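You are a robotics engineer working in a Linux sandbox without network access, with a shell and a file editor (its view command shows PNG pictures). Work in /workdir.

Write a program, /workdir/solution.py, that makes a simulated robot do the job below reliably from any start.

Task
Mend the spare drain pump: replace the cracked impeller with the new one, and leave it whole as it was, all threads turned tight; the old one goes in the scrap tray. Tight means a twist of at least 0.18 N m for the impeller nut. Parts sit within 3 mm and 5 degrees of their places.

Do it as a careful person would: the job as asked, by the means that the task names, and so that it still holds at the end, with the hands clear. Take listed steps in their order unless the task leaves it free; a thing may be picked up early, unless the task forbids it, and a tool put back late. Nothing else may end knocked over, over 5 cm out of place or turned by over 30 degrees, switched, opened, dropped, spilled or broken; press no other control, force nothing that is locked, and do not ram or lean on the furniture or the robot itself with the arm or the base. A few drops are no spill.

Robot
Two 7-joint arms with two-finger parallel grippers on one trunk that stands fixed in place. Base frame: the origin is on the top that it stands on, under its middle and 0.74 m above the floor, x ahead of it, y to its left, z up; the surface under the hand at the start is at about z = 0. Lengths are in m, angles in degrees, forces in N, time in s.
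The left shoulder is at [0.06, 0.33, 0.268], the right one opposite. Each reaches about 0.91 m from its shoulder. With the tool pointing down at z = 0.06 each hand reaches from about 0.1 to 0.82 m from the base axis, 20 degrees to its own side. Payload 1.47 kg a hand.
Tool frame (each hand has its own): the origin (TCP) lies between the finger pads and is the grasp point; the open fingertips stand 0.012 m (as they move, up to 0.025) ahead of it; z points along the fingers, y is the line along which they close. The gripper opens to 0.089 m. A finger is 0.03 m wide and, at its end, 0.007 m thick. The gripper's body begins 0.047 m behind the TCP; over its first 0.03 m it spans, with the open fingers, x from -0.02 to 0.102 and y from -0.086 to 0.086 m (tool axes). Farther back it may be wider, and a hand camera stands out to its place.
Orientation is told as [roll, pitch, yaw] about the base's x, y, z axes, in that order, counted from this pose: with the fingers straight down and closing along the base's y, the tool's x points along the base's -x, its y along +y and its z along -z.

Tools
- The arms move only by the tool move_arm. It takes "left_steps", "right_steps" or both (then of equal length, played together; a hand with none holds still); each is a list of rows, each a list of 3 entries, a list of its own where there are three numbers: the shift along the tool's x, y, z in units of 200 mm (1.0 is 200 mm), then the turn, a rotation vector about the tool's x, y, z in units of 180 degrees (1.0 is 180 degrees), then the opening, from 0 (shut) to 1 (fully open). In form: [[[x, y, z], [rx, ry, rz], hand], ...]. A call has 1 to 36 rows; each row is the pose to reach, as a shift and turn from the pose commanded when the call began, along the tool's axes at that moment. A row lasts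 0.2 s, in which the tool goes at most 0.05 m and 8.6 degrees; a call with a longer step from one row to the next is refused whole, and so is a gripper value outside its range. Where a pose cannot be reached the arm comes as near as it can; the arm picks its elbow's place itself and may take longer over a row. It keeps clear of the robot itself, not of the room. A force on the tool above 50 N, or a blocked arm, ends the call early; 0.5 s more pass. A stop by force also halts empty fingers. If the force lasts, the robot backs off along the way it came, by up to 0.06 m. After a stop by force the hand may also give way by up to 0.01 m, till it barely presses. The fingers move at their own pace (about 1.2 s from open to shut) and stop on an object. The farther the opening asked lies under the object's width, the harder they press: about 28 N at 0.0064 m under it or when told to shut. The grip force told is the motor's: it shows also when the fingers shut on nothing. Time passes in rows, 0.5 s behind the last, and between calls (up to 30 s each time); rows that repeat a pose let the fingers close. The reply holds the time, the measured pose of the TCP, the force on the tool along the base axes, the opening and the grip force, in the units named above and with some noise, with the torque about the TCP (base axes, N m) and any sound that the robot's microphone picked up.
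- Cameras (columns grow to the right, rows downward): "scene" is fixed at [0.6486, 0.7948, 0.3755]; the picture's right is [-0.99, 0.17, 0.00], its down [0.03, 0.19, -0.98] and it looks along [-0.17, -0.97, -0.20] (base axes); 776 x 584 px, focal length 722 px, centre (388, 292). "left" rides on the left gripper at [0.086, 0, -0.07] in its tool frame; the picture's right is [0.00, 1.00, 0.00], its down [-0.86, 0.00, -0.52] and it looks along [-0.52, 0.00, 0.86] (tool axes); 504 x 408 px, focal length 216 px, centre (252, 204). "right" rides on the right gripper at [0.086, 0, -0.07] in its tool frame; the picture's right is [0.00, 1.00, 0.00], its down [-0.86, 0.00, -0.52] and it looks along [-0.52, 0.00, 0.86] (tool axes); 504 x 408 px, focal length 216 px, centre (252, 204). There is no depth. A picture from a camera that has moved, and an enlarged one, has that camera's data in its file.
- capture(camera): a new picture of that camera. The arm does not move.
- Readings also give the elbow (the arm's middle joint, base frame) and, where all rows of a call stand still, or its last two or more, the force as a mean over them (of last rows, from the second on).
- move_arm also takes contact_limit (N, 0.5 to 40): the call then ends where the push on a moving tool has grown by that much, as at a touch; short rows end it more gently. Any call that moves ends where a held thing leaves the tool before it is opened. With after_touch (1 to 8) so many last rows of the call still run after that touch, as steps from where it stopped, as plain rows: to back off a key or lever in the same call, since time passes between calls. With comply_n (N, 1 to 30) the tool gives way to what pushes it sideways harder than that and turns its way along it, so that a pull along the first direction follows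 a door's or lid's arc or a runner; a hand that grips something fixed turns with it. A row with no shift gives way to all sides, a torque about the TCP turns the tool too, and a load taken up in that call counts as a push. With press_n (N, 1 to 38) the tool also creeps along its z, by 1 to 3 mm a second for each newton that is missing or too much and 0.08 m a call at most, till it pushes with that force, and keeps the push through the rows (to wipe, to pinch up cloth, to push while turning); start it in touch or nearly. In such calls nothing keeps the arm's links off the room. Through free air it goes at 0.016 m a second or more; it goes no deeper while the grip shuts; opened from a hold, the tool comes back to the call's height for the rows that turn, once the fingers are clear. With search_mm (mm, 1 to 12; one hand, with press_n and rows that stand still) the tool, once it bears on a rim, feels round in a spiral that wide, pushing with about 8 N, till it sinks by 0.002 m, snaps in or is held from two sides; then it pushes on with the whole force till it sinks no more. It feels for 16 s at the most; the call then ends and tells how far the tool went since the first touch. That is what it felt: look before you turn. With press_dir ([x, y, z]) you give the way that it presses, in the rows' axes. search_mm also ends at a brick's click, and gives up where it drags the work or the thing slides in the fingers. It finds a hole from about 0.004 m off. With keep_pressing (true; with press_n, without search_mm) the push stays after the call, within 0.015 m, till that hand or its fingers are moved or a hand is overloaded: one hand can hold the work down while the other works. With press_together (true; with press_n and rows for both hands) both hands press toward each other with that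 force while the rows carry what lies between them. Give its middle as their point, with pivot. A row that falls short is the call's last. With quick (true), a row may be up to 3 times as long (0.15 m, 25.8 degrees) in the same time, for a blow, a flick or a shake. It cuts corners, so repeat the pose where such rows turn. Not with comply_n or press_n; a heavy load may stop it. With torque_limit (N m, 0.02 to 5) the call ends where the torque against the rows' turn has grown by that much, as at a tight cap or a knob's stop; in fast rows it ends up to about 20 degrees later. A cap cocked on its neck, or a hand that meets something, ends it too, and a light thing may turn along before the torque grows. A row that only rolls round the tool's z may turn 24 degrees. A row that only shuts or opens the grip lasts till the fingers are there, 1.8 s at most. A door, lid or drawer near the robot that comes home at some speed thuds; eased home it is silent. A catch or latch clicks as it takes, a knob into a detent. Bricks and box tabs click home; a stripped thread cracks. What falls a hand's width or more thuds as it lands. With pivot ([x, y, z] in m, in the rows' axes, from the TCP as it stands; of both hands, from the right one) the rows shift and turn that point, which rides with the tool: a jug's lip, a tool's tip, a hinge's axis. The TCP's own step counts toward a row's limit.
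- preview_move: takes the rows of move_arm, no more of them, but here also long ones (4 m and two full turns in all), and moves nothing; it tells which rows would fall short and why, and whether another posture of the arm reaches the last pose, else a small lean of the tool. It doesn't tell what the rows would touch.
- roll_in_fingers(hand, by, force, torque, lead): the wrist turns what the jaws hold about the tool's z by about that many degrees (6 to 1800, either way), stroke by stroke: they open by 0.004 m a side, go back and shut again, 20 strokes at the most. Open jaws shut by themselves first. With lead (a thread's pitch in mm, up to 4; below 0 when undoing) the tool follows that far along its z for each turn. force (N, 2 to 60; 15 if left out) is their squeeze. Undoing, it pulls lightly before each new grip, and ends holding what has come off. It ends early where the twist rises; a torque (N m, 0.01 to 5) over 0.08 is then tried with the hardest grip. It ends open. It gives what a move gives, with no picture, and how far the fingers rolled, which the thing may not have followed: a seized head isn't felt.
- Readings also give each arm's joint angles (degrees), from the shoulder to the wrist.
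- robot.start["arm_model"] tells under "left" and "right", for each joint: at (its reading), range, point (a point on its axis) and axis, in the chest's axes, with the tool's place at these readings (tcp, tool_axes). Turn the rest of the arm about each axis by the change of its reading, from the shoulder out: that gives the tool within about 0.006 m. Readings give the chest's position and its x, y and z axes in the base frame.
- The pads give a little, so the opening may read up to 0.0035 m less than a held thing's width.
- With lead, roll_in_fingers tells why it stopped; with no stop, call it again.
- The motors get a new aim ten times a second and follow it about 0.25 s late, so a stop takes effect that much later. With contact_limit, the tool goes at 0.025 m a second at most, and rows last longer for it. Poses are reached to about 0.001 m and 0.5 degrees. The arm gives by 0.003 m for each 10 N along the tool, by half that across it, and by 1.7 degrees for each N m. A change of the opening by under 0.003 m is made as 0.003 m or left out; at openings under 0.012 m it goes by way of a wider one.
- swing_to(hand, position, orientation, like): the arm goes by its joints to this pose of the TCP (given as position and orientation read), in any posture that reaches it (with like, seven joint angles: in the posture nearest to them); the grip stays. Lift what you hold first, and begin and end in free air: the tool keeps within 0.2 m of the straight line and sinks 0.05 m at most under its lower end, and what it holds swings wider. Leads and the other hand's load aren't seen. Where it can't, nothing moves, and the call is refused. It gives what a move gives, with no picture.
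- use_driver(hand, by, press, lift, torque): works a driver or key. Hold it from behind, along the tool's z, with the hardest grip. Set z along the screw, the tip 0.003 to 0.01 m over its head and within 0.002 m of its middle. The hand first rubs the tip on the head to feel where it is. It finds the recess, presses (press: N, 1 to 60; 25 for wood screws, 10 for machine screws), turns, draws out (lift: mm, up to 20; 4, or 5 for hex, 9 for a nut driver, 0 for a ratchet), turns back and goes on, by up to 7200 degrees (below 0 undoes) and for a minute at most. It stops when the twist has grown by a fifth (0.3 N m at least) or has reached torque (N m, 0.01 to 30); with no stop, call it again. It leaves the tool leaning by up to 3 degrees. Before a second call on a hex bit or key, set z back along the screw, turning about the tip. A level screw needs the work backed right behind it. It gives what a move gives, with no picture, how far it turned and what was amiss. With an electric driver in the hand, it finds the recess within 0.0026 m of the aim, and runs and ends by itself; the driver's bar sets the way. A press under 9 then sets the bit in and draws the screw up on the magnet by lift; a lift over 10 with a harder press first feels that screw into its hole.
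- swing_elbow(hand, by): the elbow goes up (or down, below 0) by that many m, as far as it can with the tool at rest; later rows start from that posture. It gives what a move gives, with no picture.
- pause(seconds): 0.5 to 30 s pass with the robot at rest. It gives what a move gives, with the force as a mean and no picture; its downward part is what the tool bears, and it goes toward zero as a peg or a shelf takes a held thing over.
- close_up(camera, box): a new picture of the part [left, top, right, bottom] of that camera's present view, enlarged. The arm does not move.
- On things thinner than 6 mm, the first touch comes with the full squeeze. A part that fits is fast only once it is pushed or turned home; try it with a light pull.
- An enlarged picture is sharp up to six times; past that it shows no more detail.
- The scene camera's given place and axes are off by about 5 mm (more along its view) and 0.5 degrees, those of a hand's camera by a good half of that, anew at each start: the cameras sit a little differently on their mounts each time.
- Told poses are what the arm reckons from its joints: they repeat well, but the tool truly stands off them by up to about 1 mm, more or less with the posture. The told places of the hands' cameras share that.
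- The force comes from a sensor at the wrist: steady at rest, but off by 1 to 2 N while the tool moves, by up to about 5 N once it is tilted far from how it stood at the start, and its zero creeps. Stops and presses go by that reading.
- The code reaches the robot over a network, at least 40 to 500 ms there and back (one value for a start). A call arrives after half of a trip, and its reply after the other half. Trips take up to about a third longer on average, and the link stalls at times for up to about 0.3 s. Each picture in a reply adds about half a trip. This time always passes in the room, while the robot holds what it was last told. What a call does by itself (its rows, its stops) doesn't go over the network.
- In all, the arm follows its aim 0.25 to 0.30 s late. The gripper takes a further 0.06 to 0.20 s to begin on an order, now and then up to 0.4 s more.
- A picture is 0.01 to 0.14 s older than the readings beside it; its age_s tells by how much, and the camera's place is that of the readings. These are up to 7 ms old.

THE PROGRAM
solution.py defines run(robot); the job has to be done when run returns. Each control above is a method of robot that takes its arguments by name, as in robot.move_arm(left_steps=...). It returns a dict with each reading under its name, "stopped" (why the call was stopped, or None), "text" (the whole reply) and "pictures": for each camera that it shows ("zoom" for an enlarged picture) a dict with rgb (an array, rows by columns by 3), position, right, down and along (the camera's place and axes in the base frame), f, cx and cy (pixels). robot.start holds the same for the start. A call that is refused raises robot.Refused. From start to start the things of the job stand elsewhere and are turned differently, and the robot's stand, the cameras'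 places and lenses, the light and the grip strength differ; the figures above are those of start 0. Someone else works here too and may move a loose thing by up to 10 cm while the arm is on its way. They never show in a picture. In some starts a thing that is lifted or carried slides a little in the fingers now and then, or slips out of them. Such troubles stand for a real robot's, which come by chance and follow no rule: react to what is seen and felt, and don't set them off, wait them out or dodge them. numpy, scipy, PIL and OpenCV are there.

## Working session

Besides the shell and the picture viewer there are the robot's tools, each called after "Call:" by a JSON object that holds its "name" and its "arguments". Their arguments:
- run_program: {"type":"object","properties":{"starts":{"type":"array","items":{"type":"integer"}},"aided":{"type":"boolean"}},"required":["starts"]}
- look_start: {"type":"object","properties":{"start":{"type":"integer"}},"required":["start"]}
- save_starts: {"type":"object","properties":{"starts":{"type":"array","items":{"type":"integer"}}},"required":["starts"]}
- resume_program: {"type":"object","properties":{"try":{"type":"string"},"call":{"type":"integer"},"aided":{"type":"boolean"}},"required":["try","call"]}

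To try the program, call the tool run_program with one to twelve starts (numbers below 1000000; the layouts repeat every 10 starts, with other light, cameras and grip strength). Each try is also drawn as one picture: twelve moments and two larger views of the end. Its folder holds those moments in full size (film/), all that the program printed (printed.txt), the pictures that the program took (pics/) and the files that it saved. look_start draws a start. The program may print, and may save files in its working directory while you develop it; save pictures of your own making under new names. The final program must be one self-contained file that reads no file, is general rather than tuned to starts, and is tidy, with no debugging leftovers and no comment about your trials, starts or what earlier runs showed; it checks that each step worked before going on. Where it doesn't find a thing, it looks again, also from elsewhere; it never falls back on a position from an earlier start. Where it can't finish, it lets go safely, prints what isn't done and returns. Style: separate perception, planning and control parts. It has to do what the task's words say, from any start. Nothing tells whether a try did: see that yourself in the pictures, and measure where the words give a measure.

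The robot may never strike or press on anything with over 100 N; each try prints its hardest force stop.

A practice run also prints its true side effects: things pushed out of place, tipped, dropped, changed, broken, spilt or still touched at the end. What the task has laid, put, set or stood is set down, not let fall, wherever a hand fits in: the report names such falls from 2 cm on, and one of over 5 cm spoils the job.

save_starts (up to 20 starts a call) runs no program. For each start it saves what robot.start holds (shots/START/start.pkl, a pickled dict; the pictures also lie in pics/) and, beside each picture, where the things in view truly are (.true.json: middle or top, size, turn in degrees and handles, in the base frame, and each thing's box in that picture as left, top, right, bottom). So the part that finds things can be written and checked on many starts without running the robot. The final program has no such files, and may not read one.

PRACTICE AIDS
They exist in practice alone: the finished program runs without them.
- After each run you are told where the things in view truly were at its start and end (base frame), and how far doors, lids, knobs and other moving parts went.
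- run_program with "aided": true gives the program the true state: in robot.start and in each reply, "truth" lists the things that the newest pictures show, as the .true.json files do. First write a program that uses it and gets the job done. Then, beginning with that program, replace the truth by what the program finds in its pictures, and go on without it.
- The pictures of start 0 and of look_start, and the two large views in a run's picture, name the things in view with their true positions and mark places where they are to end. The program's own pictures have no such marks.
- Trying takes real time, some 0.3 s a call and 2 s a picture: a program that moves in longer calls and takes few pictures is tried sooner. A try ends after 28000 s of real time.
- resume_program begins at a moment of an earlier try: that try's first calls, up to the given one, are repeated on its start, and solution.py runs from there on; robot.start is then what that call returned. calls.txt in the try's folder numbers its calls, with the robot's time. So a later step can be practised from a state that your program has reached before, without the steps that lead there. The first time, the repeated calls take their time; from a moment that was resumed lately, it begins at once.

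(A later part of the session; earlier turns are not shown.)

```bash
cd /workdir && cat src/b2_eyes.py
```

```text
# ======================================================================================
# Perception: the things of the job
# ======================================================================================

def vane_edges():
    rows, winding = [], 2300.0      # degrees for each m of radius
    for radius, side in product(np.linspace(0.018, 0.036, 5), (-1, 1)):
        angle = 90 + winding * (radius - 0.0384)
        course = angle + np.degrees(np.arctan(radius * np.radians(winding)))
        rows.append([*(radius * heading(angle) + side * 0.0014 * heading(course + 90)), 0.015, *heading(course), 0.0])
    return np.vstack([turned(np.array(rows), angle) for angle in range(0, 360, 60)])


def column_points(place, radius, height):
    return place[:3] + np.vstack([ring(radius, z, 12)[:, :3] for z in (0, height)])


def leaflet_sheet(margin, count=12):
    """Points round the leaflet's slanting sheet, so far outside its edges."""
    depth, length, height = LEAFLET_SIZE
    foot, top = np.array([depth / 2, 0, 0]), np.array([-0.054, 0, height])
    slope = np.linalg.norm(top - foot)
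    return (foot + top) / 2 + oblong(slope + 2 * margin, length + 2 * margin, 0, count)[:, :2] @ [(top - foot) / slope, [0, 1, 0]]


def mean_colours(views, points):
    colours = np.array([view.colours(points) for view in views])
    return np.nansum(colours, axis=0) / np.maximum(np.isfinite(colours).sum(axis=0), 1e-9)


def paleness(views, points):
    return np.clip(mean_colours(views, points) @ PALE, 3.8, 5.2)


def yellow_spots(view, middle, span, cell, count):
    """The places round the middle at which something as small as the nut is yellower than what shows round it."""
    def yellowness(points):
        return np.clip(np.nan_to_num(view.colours(points)[..., 1]), 0.3, 0.75)

    points = np.vstack([ring(radius, 0.011, 12)[:, :3] for radius in (0.004, 0.010, 0.02, 0.025)])
    return sweep(points, np.repeat([1.0, -1.0], 24) / 24, yellowness, middle, span, cell, [0.0], count)


def bright_lines(views, grid):
    """For each point of a grid, how clearly it lies on or beside a thin, bright line (0 to 1)."""
    total = count = 0.0
    for view in views:
        light = view.colours(grid)[..., 2].astype(np.float32)
        lines = cv2.morphologyEx(np.nan_to_num(light, nan=9.0), cv2.MORPH_TOPHAT, np.ones((5, 5)))
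        total = total + cv2.GaussianBlur(cv2.dilate(np.minimum(lines / 0.25, 1) * np.isfinite(light), np.ones((3, 3))), (0, 0), 0.8)
        count = count + np.isfinite(light)
    return total / np.maximum(count, min(len(views), 3))


def best_bearing(views, middle, distance, hue):
    """The bearing from the middle at which the colour has most of a hue, and how much that is."""
    angles = np.arange(0.0, 360.0, 1.5)
    amounts = mean_colours(views, middle[:3] + distance * np.column_stack([*heading(angles), 0 * angles])) @ hue
    amounts = uniform_filter1d(amounts, 11, mode="wrap")
    return angles[amounts.argmax()], amounts.max()


RED, BLUE, PALE = np.array([[1.0, -0.8, 0.0], [-1.0, -1.0, 0.0], [-1.5, -2.5, 1.0]])
SHADE_FREE = np.array([[4.0, 4.0, 1.0], [4.0, -4.0, 0.0]]).T     # two measures of a colour that shadows hardly change

TAB = shifted(oblong(0.0105, 0.0204, 0.0052, 5, 0.001), 0.0598)
HUB_HOLE = oblong(0.0084, 0.0124, 0.0243, 7, 0.0008)
IMPELLER_OUTLINE = Outline([ring(0.040, 0.004), ring(0.0129, 0.0237, 30), vane_edges(), HUB_HOLE], [(0.0129, 0, 0.0237)])
DISC_OUTLINE = Outline([ring(0.040, 0.024), ring(0.040, 0.020, 30), HUB_HOLE], [(0.040, 0.020, 0.024)])
OUTLINES = {STRAINER: Outline([ring(0.0702, 0.0311, 72), ring(0.0192, 0.0477, 36), ring(0.0201, 0.0328, 24)], [(0.020, 0.031, 0.0477)]),
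            PLATE: Outline([ring(0.0576, 0.005, 60), ring(0.0177, 0.0252, 36), ring(0.0215, 0.0251, 24)], [(0.022, 0, 0.025)]),
            NUT: Outline([ring(0.0033, 0.0151, 24), ring(0.0121, 0.0151, 30), ring(0.0128, 0.014, 30)]),
            OLD_IMPELLER: IMPELLER_OUTLINE, NEW_IMPELLER: IMPELLER_OUTLINE,
            UPTURNED_STRAINER: Outline([ring(0.0702, 0.048, 60), ring(0.0665, 0.048, 60), ring(0.0702, 0.017, 36)], [(0.0702, 0.017, 0.048)]),
            UPTURNED_PLATE: Outline([ring(0.0576, 0.025, 60), ring(0.0177, 0.025, 48), ring(0.0576, 0.020, 36)], [(0.0576, 0.020, 0.025)]),
            UPTURNED_NUT: Outline([ring(0.0033, 0.015, 24), ring(0.008, 0.015, 30), ring(0.0126, 0.0105, 30), ring(0.0126, 0.001, 24)], [(0.0126, 0.001, 0.0105)]),
            LYING_NUT: Outline([ring(0.0033, 0, 12), ring(0.008, 0, 24), ring(0.013, 0.0042, 36), ring(0.013, 0.0146, 36), ring(0.0033, 0.015, 12),
                                flank(0.013, 0.005, 0.014)], [(0.008, 0, 0.0042), (0.013, 0.0042, 0.0146)], turn("y", -90), [0.0095, 0, 0.013]),
            UPTURNED_OLD: DISC_OUTLINE, UPTURNED_NEW: DISC_OUTLINE}
SEATED_OUTLINES = {STRAINER: OUTLINES[STRAINER],
                   PLATE: Outline([OUTLINES[PLATE].curve, TAB, shifted(OUTLINES[NUT].curve[:54], 0, 0, NUT.seat - PLATE.seat)], OUTLINES[PLATE].bodies)}
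BOARD_OUTLINE = Outline([oblong(*BOARD_SIZE, 16)], [(0.07, 0.02, 0.17)])
BENCH_MIDDLE, BENCH_SPAN = np.array([0.34, 0.0, 0.0]), (0.46, 0.6)
MOUNT_SPREAD = np.array([0.003, 0.003, 0.003, 0.005, 0.005, 0.005])
LOOSE = np.array([0.003, 0.003, 0.005, 3.0, 3.0, 3.0])
LEVEL = [(0.0, 0.0)]
LEANING = [tuple(tilt * heading(angle)) for tilt, step in ((13, 60), (26, 30)) for angle in range(0, 360, step)]
LIKELY, CERTAIN = 0.5, 0.65
ROUGH = np.array([0.005, 0.005, 0.002, 4.0])


def has_colour_of(part, place, views):
    inside = place[:3] + ring(0.65 * part.radius, part.height / 2 if part.fallen else part.boss / 2, 24)[:, :3] @ stance(place).T
    if part is LYING_NUT:
        inside = 0.75 * OUTLINES[part].at(place)[0] + 0.25 * (place[:3] + UP * part.radius)
    colours = np.concatenate([view.colours(inside) for view in views])
    if np.isnan(colours).all():
        return False
    if part is LYING_NUT:
        return np.nanpercentile(colours[:, 1], 15) > 0.42
    red, yellow, light = np.nanmedian(colours, axis=0)
    return {STRAINER: abs(red) < 0.27 and abs(yellow) < 0.27 and light < 5.2,
            PLATE: abs(red) < 0.27 and abs(yellow) < 0.3,
            NUT: np.nanpercentile(colours[:, 1], 80) > 0.52 or (light > 5.3 and yellow < 0.15),
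            OLD_IMPELLER: red - yellow / 2 > 0.08,
            NEW_IMPELLER: red - yellow / 2 < 0.08 and yellow > 0.0}[part.upright]


def tab_bearing(place, view):
    """The way that the inlet plate's red tab points, if all of it shows."""
    angles = np.arange(0.0, 360.0, 0.5)
    redness = view.colours(place[:3] + ring(0.0612, 0.0026, len(angles))[:, :3] @ stance(place).T) @ RED
    middle = angles[uniform_filter1d(np.nan_to_num(redness), 38, mode="wrap").argmax()]
    offsets = wrap(angles - middle)
    near = np.abs(offsets) < 20
    tab = offsets[near & (redness > max(0.2, 0.5 * np.nanmedian(np.append(redness[np.abs(offsets) < 6], 0))))]
    if len(tab) < 30 or len(tab) > 64 or np.isnan(redness[(offsets > tab.min() - 2) & (offsets < tab.max() + 2)]).any():
        return None
    return place[3] + wrap(middle + tab.mean())


class Eyes:
    """Finds the things in the hand cameras' pictures, and notes them on the bench."""

    def __init__(self, bench):
        self.bench = bench
        self.mounts = {side: np.zeros(6) for side in ("left", "right")}
        self.sightings = []

    def view(self, picture, side, frame, opening):
        return View(picture, side, frame, opening, self.mounts[side])

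    # ---- the workplace

    def survey(self, views):
        """Find what the job needs; false if some of it does not show."""
        bench = self.bench
        bench.pump = self.find_pump(views)
        if bench.pump is None:
            return False
        bench.leaflet = self.find_leaflet(views)
        for view in views:
            self.hide_furniture(view)
        bench.tray = self.best_tray(views, BENCH_MIDDLE, BENCH_SPAN)
        outline = OUTLINES[NEW_IMPELLER]
        votes = [outline.vote(views, place, ROUGH, 0.005)
                 for place in outline.candidates(views, BENCH_MIDDLE, BENCH_SPAN, 0.003, np.arange(0.0, 60.0, 10.0), 6)]
        impeller = best_of([vote for vote in votes if has_colour_of(NEW_IMPELLER, vote[1], views)], 0.5)
        if bench.tray is None or impeller is None:
            return False
        bench.places[NEW_IMPELLER] = impeller * [1, 1, 0, 1]
        bench.room = self.find_room(views)
        return True

    def find_pump(self, views):
        """The strainer gives its axis, and the blue outlet the way that it faces."""
        outline, votes = OUTLINES[STRAINER], []
        for place in outline.candidates(views, BENCH_MIDDLE + UP * STRAINER.seat, BENCH_SPAN, 0.005, [0.0], 4):
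            support, place = outline.vote(views, place, ROUGH, 0.008)
            angle, blueness = best_bearing(views, [*place[:2], OUTLET[2]], OUTLET[0], BLUE)
            votes.append((support * (blueness > 0.04), np.array([*place[:2], 0.0, angle - OUTLET[1]])))
        pump = best_of(votes, 0.4)
        if pump is not None:
            turns = [BOARD_OUTLINE.vote(views, pump + [0, 0, 0, angle], ROUGH, 0.006) for angle in (-10, -5, 0, 5, 10, 15)]
            pump[3] = best_of(turns, -1.0)[3]
        return pump

    def find_leaflet(self, views):
        """Its paper is paler than what shows round it."""
        border = np.vstack([leaflet_sheet(-0.008), leaflet_sheet(0.012)])
        weights = np.repeat([2.0, -2.0], len(border) // 2) / len(border)
        return best_of(sweep(border, weights, partial(paleness, views), BENCH_MIDDLE, BENCH_SPAN, 0.007, np.arange(0.0, 360.0, 3.0), 1), 0.2)

    def hide_pump(self, view):
        pump = self.bench.pump
        view.hide(column_points(pump, 0.075, 0.176))
        view.hide(np.vstack([column_points(np.append(xy, 0.11), 0.017, OUTLET[2] - 0.11) for xy in (pump[:2], self.bench.outlet())]))

    def hide_furniture(self, view, margin=0.008):
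        self.hide_pump(view)
        if self.bench.leaflet is not None:
            view.hide(self.bench.leaflet[:3] + leaflet_sheet(margin, 30) @ turn("z", self.bench.leaflet[3]).T)

    def best_tray(self, views, middle, span):
        """Its rim is a thin, bright line."""
        rings = [oblong(0.128 + margin, 0.148 + margin, TRAY_SIZE[2], 14, 0.004)[:, :3] for margin in (0, 0.03, -0.06)]
        weights = np.repeat([1.0, -0.5, -0.5], len(rings[0])) / len(rings[0])
        return best_of(sweep(np.vstack(rings), weights, partial(bright_lines, views),
                             middle, span, 0.0025, np.arange(0.0, 180.0, 2.5), 1), 0.25)

    def find_tray(self, view):
        """See, from above its known place, where the tray stands by now."""
        self.hide_furniture(view)
        place = self.best_tray([view], self.bench.tray, 0.12)
        if place is not None:
            self.bench.tray = place

    def find_room(self, views):
        """The bare top is what looks like the top round the tray and the new impeller."""
        cell = 0.005
        axes = [BENCH_MIDDLE[k] + np.arange(-BENCH_SPAN[k], BENCH_SPAN[k], cell) for k in (0, 1)]
        grid = np.stack(np.meshgrid(*axes, [0.0], indexing="ij"), axis=-1)[:, :, 0]
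        known = np.vstack([self.bench.tray[:3] + ring(0.12, 0)[:, :3], self.bench.places[NEW_IMPELLER][:3] + ring(0.06, 0)[:, :3]])
        votes = np.zeros(grid.shape[:2])
        for side in self.mounts:
            own = [view for view in views if view.side == side]
            usual = np.nanmedian(np.vstack([view.colours(known) for view in own] + [[0.05, 0.04, 4.6]]) @ SHADE_FREE, axis=0)
            for view in own:
                unlike = np.abs(view.colours(grid) @ SHADE_FREE - usual).max(axis=2)
                votes += 1.0 * (unlike < 0.5) - 0.7 * (unlike > 0.5)
        for place, size in ((self.bench.tray, TRAY_SIZE), (self.bench.pump, BOARD_SIZE)):
            votes[is_within(grid, place, size)] = 0
        bare = cv2.medianBlur((votes > 0).astype(np.uint8), 3)
        room = cell * cv2.distanceTransform(np.pad(bare, 1), cv2.DIST_L2, 5)[1:-1, 1:-1]
        return np.dstack([grid[..., :2], room])[::3, ::3].reshape(-1, 3)

    # ---- the parts

    def sight_pump(self, part, views):
        """From views all round a seated part, work out the pump's axis and where the camera truly stands."""
        pump, outline, side = self.bench.pump, SEATED_OUTLINES[part], views[0].side
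        place = np.array([*pump[:2], part.seat, pump[3]])
        if part is PLATE:
            place[3] = best_bearing(views, place + [0, 0, 0.005, 0], 0.06, RED)[0]
        sightings = list(self.sightings)
        for view in views:
            fit = best_of(self.fits_near(part, view, place, 0.02, (0, -0.005, 0.005, -0.01, 0.01)), 0.38)
            if fit is not None:
                fit = outline.fit(view, np.append(fit[:3], self.facing(part, fit, view)), LOOSE[:4], 0.002)
                sightings.append((part, view, outline.match(fit, view, 2.0)))
        if len(sightings) < len(self.sightings) + 3:
            raise Trouble(f"the {part.name} can't be made out on the pump")

        def misses(steps, scale):
            mount, shift = steps[:6] * MOUNT_SPREAD, steps[6:] * [0.01, 0.01, 3.0, 0.01, 0.01]
            places = {part: place + [*shift[:2], 0, shift[2] * (part is PLATE)]}
            other = np.array([*pump[:2] + shift[3:], STRAINER.seat, pump[3]])
            return np.concatenate([SEATED_OUTLINES[seen].misses(places.get(seen, other), view, match, mount) / scale
                                   for seen, view, match in sightings])

        steps, weights = np.zeros(11), np.concatenate([match[3] for _, _, match in sightings])
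        for scale in (30.0, 8.0, 3.0, 1.5):
            steps = solve(partial(misses, scale=scale), steps, weights)
        self.sightings, self.mounts[side] = sightings, steps[:6] * MOUNT_SPREAD
        pump += [*0.01 * steps[6:8], 0, (wrap(place[3] - pump[3]) + 3.0 * steps[8]) * (part is PLATE)]
        self.bench.places[part] = np.array([*pump[:2], part.seat, pump[3]])

    def settle(self, part, view, start):
        """(support, place with its tilts) for a part near a start. It must have its colour, and can't be sunk in the top."""
        outline = OUTLINES[part]
        place = outline.fit(view, start, LOOSE * [1, 1, 1, 2, 0, 0] if part is LYING_NUT else LOOSE, part.radius / 15)
        sunk = -place[2] + np.radians(tilt_of(place)) * part.radius / (3 if part.fallen else 1) > 0.003 + 0.025 * np.linalg.norm(place[:3] - view.position)
        return outline.support(place, view) * (not sunk and has_colour_of(part, place, [view])), place

    def fits_near(self, part, view, guess, span, rises, turns=90.0, tilts=LEVEL):
        """The fits of a part within span of a guess, and at one of the rises above it."""
        outline, fits = OUTLINES[part], []
        yaws = guess[3] + (np.zeros(1) if part.period == 360 else np.arange(-turns, turns, 4.0 if tilts is LEVEL else 10.0))
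        cell = max(part.radius / 50, 0.0005, 1.2 * view.pixel_size(guess))
        for rise in rises[::3] if part is LYING_NUT else rises:
            middle = guess[:3] + UP * rise
            if part is LYING_NUT:
                starts = [place + [0, 0, 0, yaw, 0, 0] for yaw in range(0, 360, 12)
                          for place in outline.cast(np.append(middle, yaw), view).candidates([view], middle, span, cell, [0.0], 2, LEVEL)]
            else:
                starts = outline.candidates([view], middle, span, cell, yaws, 2, tilts)
            fits += [self.settle(part, view, start) for start in starts]
            if best_of(fits, CERTAIN) is not None:
                break
        return fits

    def leaning_fits(self, part, view, guess, fits):
        """Try a part at all tilts, then nudge the best fit about while that betters it."""
        fits = fits + self.fits_near(part, view, guess, 0.018, (0.008, 0.018, 0.028, -0.002), tilts=LEANING)
        for _ in range(3):
            best = best_of(fits, 0.3)
            if best is not None:
                sight = best[:3] - view.position
                fits += [self.settle(part, view, best + [*share * sight, 0, *np.multiply(tilt, 0.5)])
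                         for share in (0, -0.03, 0.03) for tilt in LEVEL + LEANING[:6]]
        return fits

    def suspects(self, part, view):
        """Where in a whole view a part may lie, in the pump or round it; the likeliest first."""
        def votes(middle, span, count):
            if part is NUT:
                return [(3 * score, place) for score, place in yellow_spots(view, middle, span, 0.004, count) if score > 0.04]
            found = []
            for way in part.ways:
                yaws = np.zeros(1) if way.period == 360 or way.fallen else np.arange(0.0, 60.0, 10.0)
                for place in OUTLINES[way].candidates([view], middle, span, 0.003, yaws, count, LEVEL):
                    support, place = OUTLINES[way].vote([view], place, np.append(ROUGH, [5.0, 5.0]), 0.007)
                    if support > 0.25 and has_colour_of(way, place, [view]):
                        found.append((support, place))
            return found

        found = [vote for level in (part.seat, CASING_TOP + 0.004) for vote in votes(self.bench.pump[:3] + UP * level, 0.07, 1)]
        self.hide_furniture(view, -0.03)
        for other, place in self.bench.places.items():
            view.hide(column_points(place, other.radius, other.height / 2))
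        found += votes(BENCH_MIDDLE + UP * 0.003, BENCH_SPAN, 12)
        places = []
        for _, place in sorted(found, key=lambda vote: -vote[0]):
            if all(np.linalg.norm(place[:3] - other[:3]) > 0.012 for other in places):
                places.append(place[:4])
        return places

    def measure(self, ways, view, guess):
        """From a close-up of a part near a guess: (support, (the way in which it stands, its exact place))."""
        if guess[2] < 0.1:
            self.hide_pump(view)
        fits = {way: self.fits_near(way, view, guess, 0.018, (0, 0.006, -0.006, 0.012, 0.018, 0.025)) for way in ways}
        if best_of(sum(fits.values(), []), CERTAIN) is None:
            fits.update({way: self.leaning_fits(way, view, guess, fits[way]) for way in ways if way is not LYING_NUT})
        votes = [(support - 0.003 * max(tilt_of(place) - 3, 0), way, place) for way in ways for support, place in fits[way]]
        support, part, place = max(votes, key=lambda vote: vote[0], default=(0.0, ways[0], guess))
        sight, level = place[:3] - view.position, self.bench.level_under(part, place)
        if abs(place[2] - level) < (0.035 if part is LYING_NUT else 0.023) * np.linalg.norm(sight) and tilt_of(place) < 4.0:
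            place = np.append(place[:3] + sight * (level - place[2]) / sight[2], place[3])
            place = OUTLINES[part].fit(view, place, ROUGH * [1, 1, 0, 1], 0.001)
        return support, (part, np.array([*place[:3], self.facing(part, place, view), *place[4:]]))

    def in_hand(self, hold, view):
        """How the part sits in the fingers now; it may have slid along them, and swung between them."""
        position, axes = view.frame
        part, yaw = hold.part, bearing(axes[:, 1]) - 90
        guess = np.append(position + axes @ hold.offset, yaw + hold.yaw)
        place = best_of(self.fits_near(part, view, guess, 0.006, (0, -0.004, -0.008, -0.012), 20.0), 0.38)
        if place is None or np.linalg.norm(place[:3] - guess[:3]) > 0.016:
            return None
        lean = lean_against(place, axes)
        if abs(lean - hold.lean) < 3.0:
            lean, place = hold.lean, OUTLINES[part].fit(view, place[:4], LOOSE[:4], 0.001)
        offset = axes.T @ (place[:3] - position) * [1, 0, 1]
        if abs(offset[0] - hold.offset[0]) < 0.002:
            offset[0] = (offset[0] + hold.offset[0]) / 2
        return Hold(part, offset, self.facing(part, place, view) - yaw, lean)

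    @staticmethod
    def facing(part, place, view):
        angle = tab_bearing(place, view) if part is PLATE else None
        return place[3] if angle is None else angle


def best_of(votes, least):
    """What has the most support, if that is enough."""
    support, choice = max(votes, key=lambda vote: vote[0], default=(0.0, None))
    return choice if support > least else None
```

```bash
cd /workdir && cat src/c_planning.py src/d_control.py
```

```text
# ======================================================================================
# Planning: obstacles, grasps, places to put things and the ways between them
# ======================================================================================

SHOULDERS = {"left": np.array([0.06, 0.33]), "right": np.array([0.06, -0.33])}
SHOULDER_HEIGHT = 0.268
HANDEDNESS = {"left": 1.0, "right": -1.0}
OTHER = {"left": "right", "right": "left"}
REACH = (0.26, 0.66)
WRIST_REACH = 0.66
HOVER = 0.06
CEILING = 0.40
PARKED = np.array([0.42, 0.55, 0.42, 65.0, 0.0])      # of the left arm: elbow out, shoulder turned from the work
PARKED_JOINTS = [85.0, -61.0, -51.0, 88.0, -56.0, 124.0, -100.0]
MEETING = np.array([0.36, 0.14, 0.39, 280.0, 0.0])    # where the left hand offers a part to the right, and its yaw there
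MEETING_JOINTS = [92.0, -25.0, -64.0, 136.0, 78.0, 69.0, -34.0]
TIPPING = (-18.0, 60.0)                               # leans at which a fallen nut is taken and stood down
LINE_OF_SIGHT = np.array([[0.086 * share, 0.0, 0.07 - 0.14 * share, 0.012] for share in np.linspace(0.2, 0.9, 8)])


def for_side(pose, side):
    """A pose of the left hand, or its mirror image for the right."""
    return pose * [1, HANDEDNESS[side], 1, HANDEDNESS[side], 1]


def box(place, size, shift=(0.0, 0.0, 0.0)):
    """A convex solid is a list of planes (outward normal, offset)."""
    axes = turn("z", place[3])
    middle = place[:3] + axes @ shift + UP * size[2] / 2
    return np.array([[*(sign * normal), sign * normal @ middle + length / 2]
                     for normal, length in zip(axes.T, size) for sign in (1, -1)])


def column(centre, radius, low, high):
    sides = [[*heading(a), 0.0, heading(a) @ centre[:2] + radius] for a in range(0, 360, 30)]
    return np.array(sides + [[0, 0, 1, high], [0, 0, -1, -low]])


def easel(place):
    depth, _, height = LEAFLET_SIZE
    front = np.append(heading(place[3]), 0.0)
    normal = (front * height + UP * depth * 0.8) / np.hypot(height, depth * 0.8)
    return np.vstack([box(place, LEAFLET_SIZE), [*normal, normal @ (place[:3] + front * depth / 2)]])


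def hand_spheres(opening):
    """The hand as spheres (x, y, z, radius) in the tool frame; the first four are the fingertips."""
    tip, half = tip_reach(opening), opening / 2
    spheres = [(x, s * (half + 0.004), tip - 0.006, 0.006) for x in (-0.008, 0.008) for s in (-1, 1)]
    for s in (-1, 1):
        spheres += [(0, s * (half + 0.006), tip - 0.022, 0.014), (0, s * (half + 0.010), tip - 0.046, 0.018),
                    (0, s * (0.035 + opening / 3), -0.066, 0.022), (0, s * 0.025, -0.090, 0.040),
                    (0, s * 0.020, -0.130, 0.042)]
    spheres += [(0, 0, -0.180, 0.046), (0, 0, -0.240, 0.050), (0.086, 0, -0.075, 0.027), (0.060, 0, -0.110, 0.025)]
    return np.array(spheres)


def load_spheres(hold):
    part = hold.part
    axes = tool_axes([0, 0, 0, 0, hold.lean])
    radius = min(0.015, part.height / 2)
    ring = [(*((part.radius - radius) * heading(a)), radius) for a in range(0, 360, 30)] + [(0, 0, radius)]
    return np.column_stack([hold.offset + np.array(ring) @ axes, np.full(len(ring), radius)])


def between(poses, step=0.02, angle=10.0):
    """The poses, with others filled in between them."""
    filled = [poses[0]]
    for a, b in zip(poses, poses[1:]):
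        count = int(np.ceil(max(np.linalg.norm(b[:3] - a[:3]) / step, np.abs(b[3:] - a[3:]).max() / angle, 1)))
        filled += [a + (b - a) * k / count for k in range(1, count + 1)]
    return filled


class Planner:
    def __init__(self, bench, side):
        self.bench = bench
        self.side = side
        self.shoulder = SHOULDERS[side]
        self.other_shoulder = SHOULDERS[OTHER[side]]

    def solids(self, without=None, with_pump=True):
        bench, origin, other = self.bench, np.zeros(4), self.other_shoulder
        solids = [column(origin, 0.052, 0, 0.10), box(origin, (0.165, 0.07, 0.045), (-0.005, 0, 0.075)),
                  column([-0.015, 0], 0.03, 0, 0.3), column([-0.055, 0], 0.045, 0.3, 0.8),
                  column(self.shoulder, 0.075, 0, 0.7), column(other, 0.066, 0, 0.34),
                  box(np.array([*other, 0.2, 0.0]), (0.26, 0.11, 0.14))]
        if with_pump:
            solids += [box(bench.pump, BOARD_SIZE), box(bench.pump, (0.09, 0.17, 0.09)),
                       box(bench.pump, (0.04, 0.05, 0.035), (-0.07, 0.07, 0)),
                       column(bench.pump, 0.072, 0, CASING_TOP), column(bench.pump, 0.01, 0, 0.16),
                       column(bench.outlet(), 0.02, 0.09, OUTLET[2])]
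        if bench.tray is not None:
            depth, length, height = TRAY_SIZE
            for s in (-0.5, 0.5):
                solids += [box(bench.tray, (0.006, length, height), (s * (depth - 0.006), 0, 0)),
                           box(bench.tray, (depth, 0.006, height), (0, s * (length - 0.006), 0))]
        if bench.leaflet is not None:
            solids.append(easel(bench.leaflet))
        for part, place in bench.places.items():
            if part != without and (with_pump or not bench.in_pump(place)):
                tiers = [(part.radius, part.height)] if part.fallen else [(part.radius, part.boss), (part.width / 2, part.height)]
                for radius, height in tiers:
                    top, slant = place[:3] + height * stance(place)[:, 2], radius * np.sin(np.radians(tilt_of(place)))
                    solids.append(column(top, radius, place[2] - slant, top[2] + slant))
        return solids

    def gaps(self, poses, spheres, solids):
        """For each pose, the least distance from the spheres and the wrist to the solids, the top, or the end of the reach."""
        poses = np.asarray(poses)
        axes = Rotation.from_euler("z", poses[:, 3:4], degrees=True).as_matrix() @ FINGERS_DOWN \
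            @ Rotation.from_euler("y", poses[:, 4:5], degrees=True).as_matrix()
        points = poses[:, None, :3] + np.einsum("pij,sj->psi", axes, spheres[:, :3])
        wrist = poses[:, :3] - 0.247 * axes[:, :, 2]
        inward = ([*self.shoulder, 0.0] - wrist) * [1, 1, 0]
        inward -= axes[:, :, 2] * (inward * axes[:, :, 2]).sum(axis=1, keepdims=True)
        wrist += 0.076 * inward / np.linalg.norm(inward, axis=1, keepdims=True)
        points = np.concatenate([points, wrist[:, None]], axis=1)
        radii = np.append(spheres[:, 3], 0.05)
        distances = np.min([(points @ planes[:, :3].T - planes[:, 3]).max(axis=2) for planes in solids], axis=0)
        distances = np.where(radii >= 0.02, np.minimum(distances, points[..., 2]), distances)
        stretch = np.linalg.norm(wrist - [*self.shoulder, SHOULDER_HEIGHT], axis=1)
        return np.minimum((distances - radii).min(axis=1), WRIST_REACH - stretch)

    def easy_yaw(self, point):
        """The hand's yaw over a point at which the last joint is in the middle of its range."""
        return bearing(point[:2] - self.shoulder) + 180.0 * HANDEDNESS[self.side]

    def eased(self, pose, period=360.0):
        """The like pose whose yaw is easiest on the wrist."""
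        easy = self.easy_yaw(pose)
        return moved(pose, yaw=easy + wrap(pose[3] - easy, period) - pose[3])

    def routes(self, start, goal, opening, hold=None):
        """Ways up, across and down that are clear of things, the shortest first."""
        spheres = np.vstack([hand_spheres(opening), load_spheres(hold)]) if hold else hand_spheres(opening)
        solids = self.solids(hold.part if hold else None)
        rise = [moved(start, z=z) for z in np.arange(0, 0.1, 0.01)]
        start = rise[int(np.argmax(self.gaps(rise, spheres, solids) > 0.006))]
        wanted = float(np.clip(self.gaps([start, goal], spheres, solids).min() - 0.002, 0.004, 0.025))
        across = heading(bearing(goal - start) + 90)
        floor = max(start[2], goal[2])
        options = product(np.arange(floor, max(floor, CEILING) + 0.001, 0.03), (0, 0.06, -0.06, 0.13, -0.13), (0.5, 0, 1))
        tight = []
        for height, bend, turned in sorted(options, key=lambda o: 2 * o[0] + 1.5 * abs(o[1]) + 0.1 * abs(o[2] - 0.5)):
            middle = np.array([*(start[:2] + goal[:2]) / 2 + bend * across, height, *start[3:] + turned * (goal - start)[3:]])
            way = [moved(start, z=height - start[2]), middle, moved(goal, z=height - goal[2]), goal]
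            gap = self.gaps(between([start] + way), spheres, solids).min()
            if gap >= wanted:
                yield way
            elif gap > min(wanted - 0.01, 0.004):
                tight.append((gap, way))
        yield from (way for _, way in sorted(tight, key=lambda found: -found[0]))

    @staticmethod
    def grasp(part, place, yaw, lean=0.0):
        """The pose that takes a part. Leant against it, the fingers hold it nearer their tips' lower corner."""
        pose = np.array([*place[:3], yaw, lean])
        axes, normal = tool_axes(pose), stance(place)[:, 2]
        against = lean_against(place, axes)
        shift = np.sign(against) * np.interp(abs(against), [4, 12, 28, 50], [0, 0.006, 0.007, 0.012])
        if part.fallen is NUT:
            shift = max(shift, 0.003)
        depth = part.boss + (0.0135 * np.sign(against) - shift) * np.sin(np.radians(against))
        across = axes[:, 1] - normal * (axes[:, 1] @ normal)
        pose[:3] += depth * normal + part.aside * across + shift * axes[:, 0] - tip_reach(part.width) * axes[:, 2]
        return pose

    def awkwardness(self, part, place, pose):
        """How ill a grasp suits the part, and what is to be done with it."""
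        axes = tool_axes(pose)
        cost = abs(lean_against(place, axes) - TIPPING[0] * (part.fallen is NUT)) / 6 + 15 * abs(axes[:, 1] @ stance(place)[:, 2])
        if part is PLATE:
            cost += max(abs(wrap(pose[3] + 180 - place[3])) - 60, 0) / 50
        if part is LYING_NUT:
            cost += min(abs(wrap(pose[3] - place[3])) / 8, 4 + abs(wrap(pose[3] - place[3], 90)) / 15)
        if self.bench.in_pump(place):
            cost += 100 * abs(axes[:2, 1] @ (place[:2] - self.bench.pump[:2]))
        return cost

    def grasps(self, part, place):
        """Grasps that are clear of other things, the likeliest first."""
        in_pump = self.bench.in_pump(place)
        spheres, solids = hand_spheres(part.opening), self.solids(part, not in_pump)
        easy = self.easy_yaw(place)
        found = []
        for lean, offset in product((0, 12, -12) if in_pump else (0, 12, -12, 20, -18, 28, -28, 38, 48), range(-180, 181, 20)):
            yaw = easy + offset + wrap(place[3] - easy, 20.0) * (part is LYING_NUT)
            pose = self.grasp(part, place, yaw, lean - lean_against(place, tool_axes([0, 0, 0, yaw, 0])) * (tilt_of(place) > 4))
            hover = backed(pose, HOVER)
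            way = between([pose, hover, moved(hover, z=0.12)], 0.03)
            gap = min(self.gaps(way, spheres[4:], solids).min(), self.gaps(way, spheres, solids).min() + 0.01)
            if gap > 0.005:
                unseen = self.gaps([hover], LINE_OF_SIGHT, solids)[0] < 0
                found.append((self.awkwardness(part, place, pose) + abs(offset) / 150 + 3 * unseen - 100 * min(gap, 0.025), pose))
        return [pose for _, pose in sorted(found, key=lambda item: item[0])]

    def clearances(self, hold, poses):
        """How far hand and load keep off other things on the way down to each pose."""
        solids = self.solids(hold.part)
        shapes = hand_spheres(hold.part.opening), load_spheres(hold)
        return np.min([self.gaps(poses + [0, 0, z, 0, 0], spheres, solids)
                       for spheres in shapes for z in (0, 0.06, 0.12, 0.18)], axis=0)

    def spots(self, hold):
        """Poses that stand a held part on the bare top, the likeliest first."""
        part, room = hold.part, self.bench.room
        distance = np.linalg.norm(room[:, :2] - self.shoulder, axis=1)
        room = room[(room[:, 2] > part.radius + 0.012) & (distance > REACH[0]) & (distance < REACH[1])]
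        away = np.linalg.norm(room[:, :2] - self.bench.pump[:2], axis=1) \
            + 2 * np.maximum(0.4 - np.linalg.norm(room[:, :2] - self.other_shoulder, axis=1), 0)
        options = []
        for offset in (0, 60, -60, 120, -120) if len(room) else ():
            poses = np.array([hold.pose_at([x, y, 0.0], self.easy_yaw(np.array([x, y])) + offset) for x, y, _ in room])
            gaps = np.minimum(self.clearances(hold, poses), room[:, 2] - part.radius + 0.01)
            costs = away + abs(offset) / 3000 - 12 * np.minimum(gaps, 0.04)
            options += [(cost, pose) for cost, gap, pose in zip(costs, gaps, poses) if gap > 0.012]
        chosen = []
        for _, pose in sorted(options, key=lambda option: option[0]):
            if len(chosen) < 12 and all(np.linalg.norm(pose[:2] - other[:2]) > 0.04 for other in chosen):
                chosen.append(pose)
        return chosen

    def tray_spots(self, hold):
        """Poses that stand a held part in the middle of the scrap tray, the likeliest first."""
        middle = self.bench.tray[:3] + UP * TRAY_FLOOR
        offsets = np.arange(-150, 151, 30)
        poses = np.array([hold.pose_at(middle, self.easy_yaw(middle) + offset) for offset in offsets])
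        gaps = np.min([self.gaps(poses + [0, 0, z, 0, 0], hand_spheres(hold.part.opening), self.solids(hold.part))
                       for z in (0, 0.06, 0.12, 0.18)], axis=0)
        order = np.argsort(np.abs(offsets) / 150 - 100 * np.minimum(gaps, 0.04))
        return [poses[k] for k in order if gaps[k] > 0.004]

    def lookouts(self, point):
        """High poses to look from: round a point, then all over the bench."""
        points = [(point[:2], 0.30), (self.bench.pump[:2], 0.38)] + [(np.array([0.34, y]), 0.40) for y in (0.2, -0.15)]
        spheres, solids = hand_spheres(FULL_OPENING), self.solids()
        poses = [np.array([*xy, z, self.easy_yaw(xy) + offset, 0.0]) for xy, z in points for offset in (0, 120, -120)]
        return [pose for pose in poses if self.gaps([pose], spheres, solids)[0] > 0.02]


# ======================================================================================
# Control: one arm
# ======================================================================================

ROW_LIMIT = 36
FAST, SLOW, CREEP = 0.045, 0.004, 0.0015     # m to a row
GIVE = np.array([0.00015, 0.00015, 0.0003])  # m that the arm gives for each N


class Arm:
    """Moves an arm through poses in the base frame and keeps its latest readings."""

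    def __init__(self, robot, side):
        self.robot = robot
        self.side = side
        self.reading = robot.start
        self.heard = ""
        self.tare()
        self.opening = self.width
        self.aim = self.frame()
        self.pose = np.zeros(5)
        self.pose = self.measured() * [1, 1, 1, 1, 0]

    def note(self, reading):
        self.reading = {**self.reading, **reading}
        self.heard += "".join(line for line in reading["text"].splitlines() if line.startswith("heard"))
        return reading

    def read(self, name):
        return np.array(self.reading[f"{self.side}_{name}"])

    @property
    def width(self):
        return float(self.read("opening"))

    @property
    def force(self):
        return self.read("wrist_force") - self.zero[:3]

    @property
    def twist(self):
        return float(self.read("ft_torque")[2] - self.zero[5])

    def tare(self):
        """Take what the wrist feels now, in free air, as no load."""
        self.zero = np.append(self.read("wrist_force"), self.read("ft_torque"))

    def holds(self, part):
        return part.is_held_at(self.width) and "left the tool" not in (self.reading["stopped"] or "")

    def frame(self):
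        """The tool's position and axes, as read."""
        axes = Rotation.from_euler("xyz", self.read("orientation"), degrees=True).as_matrix() @ FINGERS_DOWN
        return self.read("position"), axes

    def measured(self):
        position, axes = self.frame()
        yaw = self.pose[3] + wrap(bearing(axes[:, 1]) - 90 - self.pose[3])
        level = tool_axes([0, 0, 0, yaw, 0])
        return np.array([*position, yaw, np.degrees(np.arctan2(axes[:, 2] @ level[:, 0], axes[:, 2] @ level[:, 2]))])

    def steps(self, stops, step=FAST, angle=None):
        """(pose, opening) for each row. A stop is a pose, or an opening; till the first pose the hand stays as it is."""
        pose, opening, steps, moving = self.pose, self.opening, [], False
        for stop in stops:
            if np.isscalar(stop):
                opening = stop
                steps.append((pose if moving else None, opening))
                continue
            change = stop - pose
            if moving and not change.any():
                continue
            rolls = np.abs(change[:3]).max() < 1e-9 and pose[4] == stop[4] == 0
            count = int(np.ceil(max(np.linalg.norm(change[:3]) / step,
                                    np.hypot(*change[3:]) / (angle or (23.5 if rolls else 7.5)), 1)))
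            steps += [(pose + change * k / count, opening) for k in range(0 if rolls and not moving else 1, count + 1)]
            pose, moving = stop, True
        return steps

    def rows(self, steps):
        """The rows of one call: shifts and turns from the pose that the arm now aims at."""
        position, axes = self.aim
        rows, last = [], np.zeros(3)
        for pose, opening in steps:
            shift = vector = np.zeros(3)
            if pose is not None:
                shift = axes.T @ (pose[:3] - position) / 0.2
                vector = Rotation.from_matrix(axes.T @ tool_axes(pose)).as_rotvec() / np.pi
                if np.linalg.norm(vector - last) > 1:
                    vector = vector - 2 * vector / np.linalg.norm(vector)
            last = vector
            rows.append([shift.tolist(), vector.tolist(), float(np.clip(opening / FULL_OPENING, 0, 1))])
        return rows

    def calls(self, steps):
        """The steps in lots that fit one call and turn the hand by less than a whole turn."""
        lot, start = [], self.pose
        for pose, opening in steps:
            if len(lot) == ROW_LIMIT or (pose is not None and abs(pose[3] - start[3]) > 270):
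                yield lot
                lot, start = [(self.pose, self.opening)], self.pose
            lot.append((pose, opening))
        yield lot

    def take_in(self, reading, steps, pressed):
        """Note the reply to a call, and where the arm aims after it; true if all of its rows were done."""
        stopped = self.note(reading)["stopped"] or "out of reach" * ("out of reach" in reading["text"])
        position, axes = self.frame()
        has_moved = steps[-1][0] is not None
        steps = [(self.pose if pose is None else pose, opening) for pose, opening in steps]
        yaw = self.measured()[3]
        self.pose, self.opening = steps[-1] if not stopped else min(
            steps[::-1], key=lambda step: np.linalg.norm(step[0][:3] - position) + 1e-4 * abs(wrap(step[0][3] - yaw)))
        if "row's line" in stopped:
            self.pose = moved(self.pose, z=position[2] - self.pose[2])
        elif stopped or pressed:
            self.aim = position - self.force * GIVE * (not stopped), axes
            off = self.measured() - self.pose
            self.pose = self.pose + np.where(np.abs(off) > [0.001, 0.001, 0.0, 0.5, 1.0], off, 0.0)
            return not stopped
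        aim = (self.pose[:3], tool_axes(self.pose)) if has_moved else self.aim
        share = 0.4 if not stopped and np.linalg.norm(self.force) < 2.5 and abs(self.twist) < 0.06 else 0.0
        off = Rotation.from_matrix(axes @ aim[1].T).as_rotvec()
        self.aim = aim[0] + share * (position - aim[0]), Rotation.from_rotvec(share * off).as_matrix() @ aim[1]
        return not stopped

    def go(self, *stops, step=FAST, angle=None, **options):
        """Go through the stops; false if something ended the move early."""
        for steps in self.calls(self.steps(stops, step, angle)):
            reading = self.robot.move_arm(**{f"{self.side}_steps": self.rows(steps)}, **options)
            if not self.take_in(reading, steps, "press_n" in options):
                return False
        return True

    def feel(self):
        self.note(self.robot.pause(seconds=0.5))

    def relax(self):
        """Stop pushing on whatever the hand bears on."""
        for _ in range(3):
            if np.linalg.norm(self.force) > 4.0:
                self.go(np.append(self.measured()[:3], self.pose[3:]), step=SLOW)

    def can_reach(self, poses):
        steps = [(pose, self.opening) for pose in between([self.pose, *poses], 0.2, 90.0)[1:]]
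        try:
            return "every row is in reach" in self.robot.preview_move(**{f"{self.side}_steps": self.rows(steps)})["text"]
        except self.robot.Refused:
            return False

    def swing(self, pose, joints, roll=0.0):
        """Go to a pose by the joints, in the posture nearest to the given one."""
        orientation = Rotation.from_matrix(tool_axes(pose, roll) @ FINGERS_DOWN).as_euler("xyz", degrees=True)
        self.reading = self.robot.swing_to(hand=self.side, position=pose[:3].tolist(),
                                           orientation=orientation.tolist(), like=[float(q) for q in joints])
        self.aim, self.pose = self.frame(), pose
        self.pose = self.measured() * [1, 1, 1, 1, 0]

    def nudge(self, opening, ahead=0.0, roll=0.0, **options):
        """Set the opening, then go along the fingers or roll about them; false if something ended the move early."""
        count = int(np.ceil(max(abs(ahead) / 0.01, abs(roll) / 12, 8 * ("comply_n" in options))))
        rows = [[[0.0, 0.0, share * ahead / 0.2], [0.0, 0.0, share * roll / 180], opening / FULL_OPENING]
                for share in np.linspace(0, 1, count + 1).tolist()]
        self.opening = opening
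        return not self.note(self.robot.move_arm(**{f"{self.side}_steps": rows}, **options))["stopped"]

    def roll_wrist(self, angle):
        """Turn the last joint alone, so that the arm sweeps over nothing."""
        joints = self.read("joint angles") + np.append(np.zeros(6), angle)
        self.swing(moved(self.pose, yaw=angle * HANDEDNESS[self.side]), joints)

    def raise_elbow(self):
        """Bring the elbow back up if it has wandered to a side."""
        reach = self.read("position")[:2] - SHOULDERS[self.side]
        if abs(heading(bearing(reach) + 90) @ (self.read("elbow")[:2] - SHOULDERS[self.side])) > 0.08:
            self.reading = self.robot.swing_elbow(hand=self.side, by=0.3)

    def picture(self, point=None, radius=None):
        """The hand camera's whole view, or a close-up of the ball round a point."""
        frame = None if point is None else close_up_frame(self.measured(), point, radius)
        if frame:
            return self.note(self.robot.close_up(camera=self.side, box=frame))["pictures"]["zoom"]
        return self.note(self.robot.capture(camera=self.side))["pictures"][self.side]


def close_up_frame(pose, point, radius):
    """The part of a hand camera's picture that holds the ball round a point, if that is worth enlarging."""
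    seen = turn("y", 31.0) @ (tool_axes(pose).T @ (point[:3] - pose[:3]) - [0.086, 0.0, -0.07])
    if seen[2] < radius:
        return None
    size = np.array([504.0, 408.0])
    middle = size / 2 + 216.0 * np.array([seen[1], -seen[0]]) / seen[2]
    half = np.maximum(216.0 * radius / seen[2], 36.0) * size / size[1]
    if half[1] > 180:
        return None
    middle = np.clip(middle, half, size - half)
    return [int(v) for v in (*np.ceil(middle - half), *np.floor(middle + half))]
```

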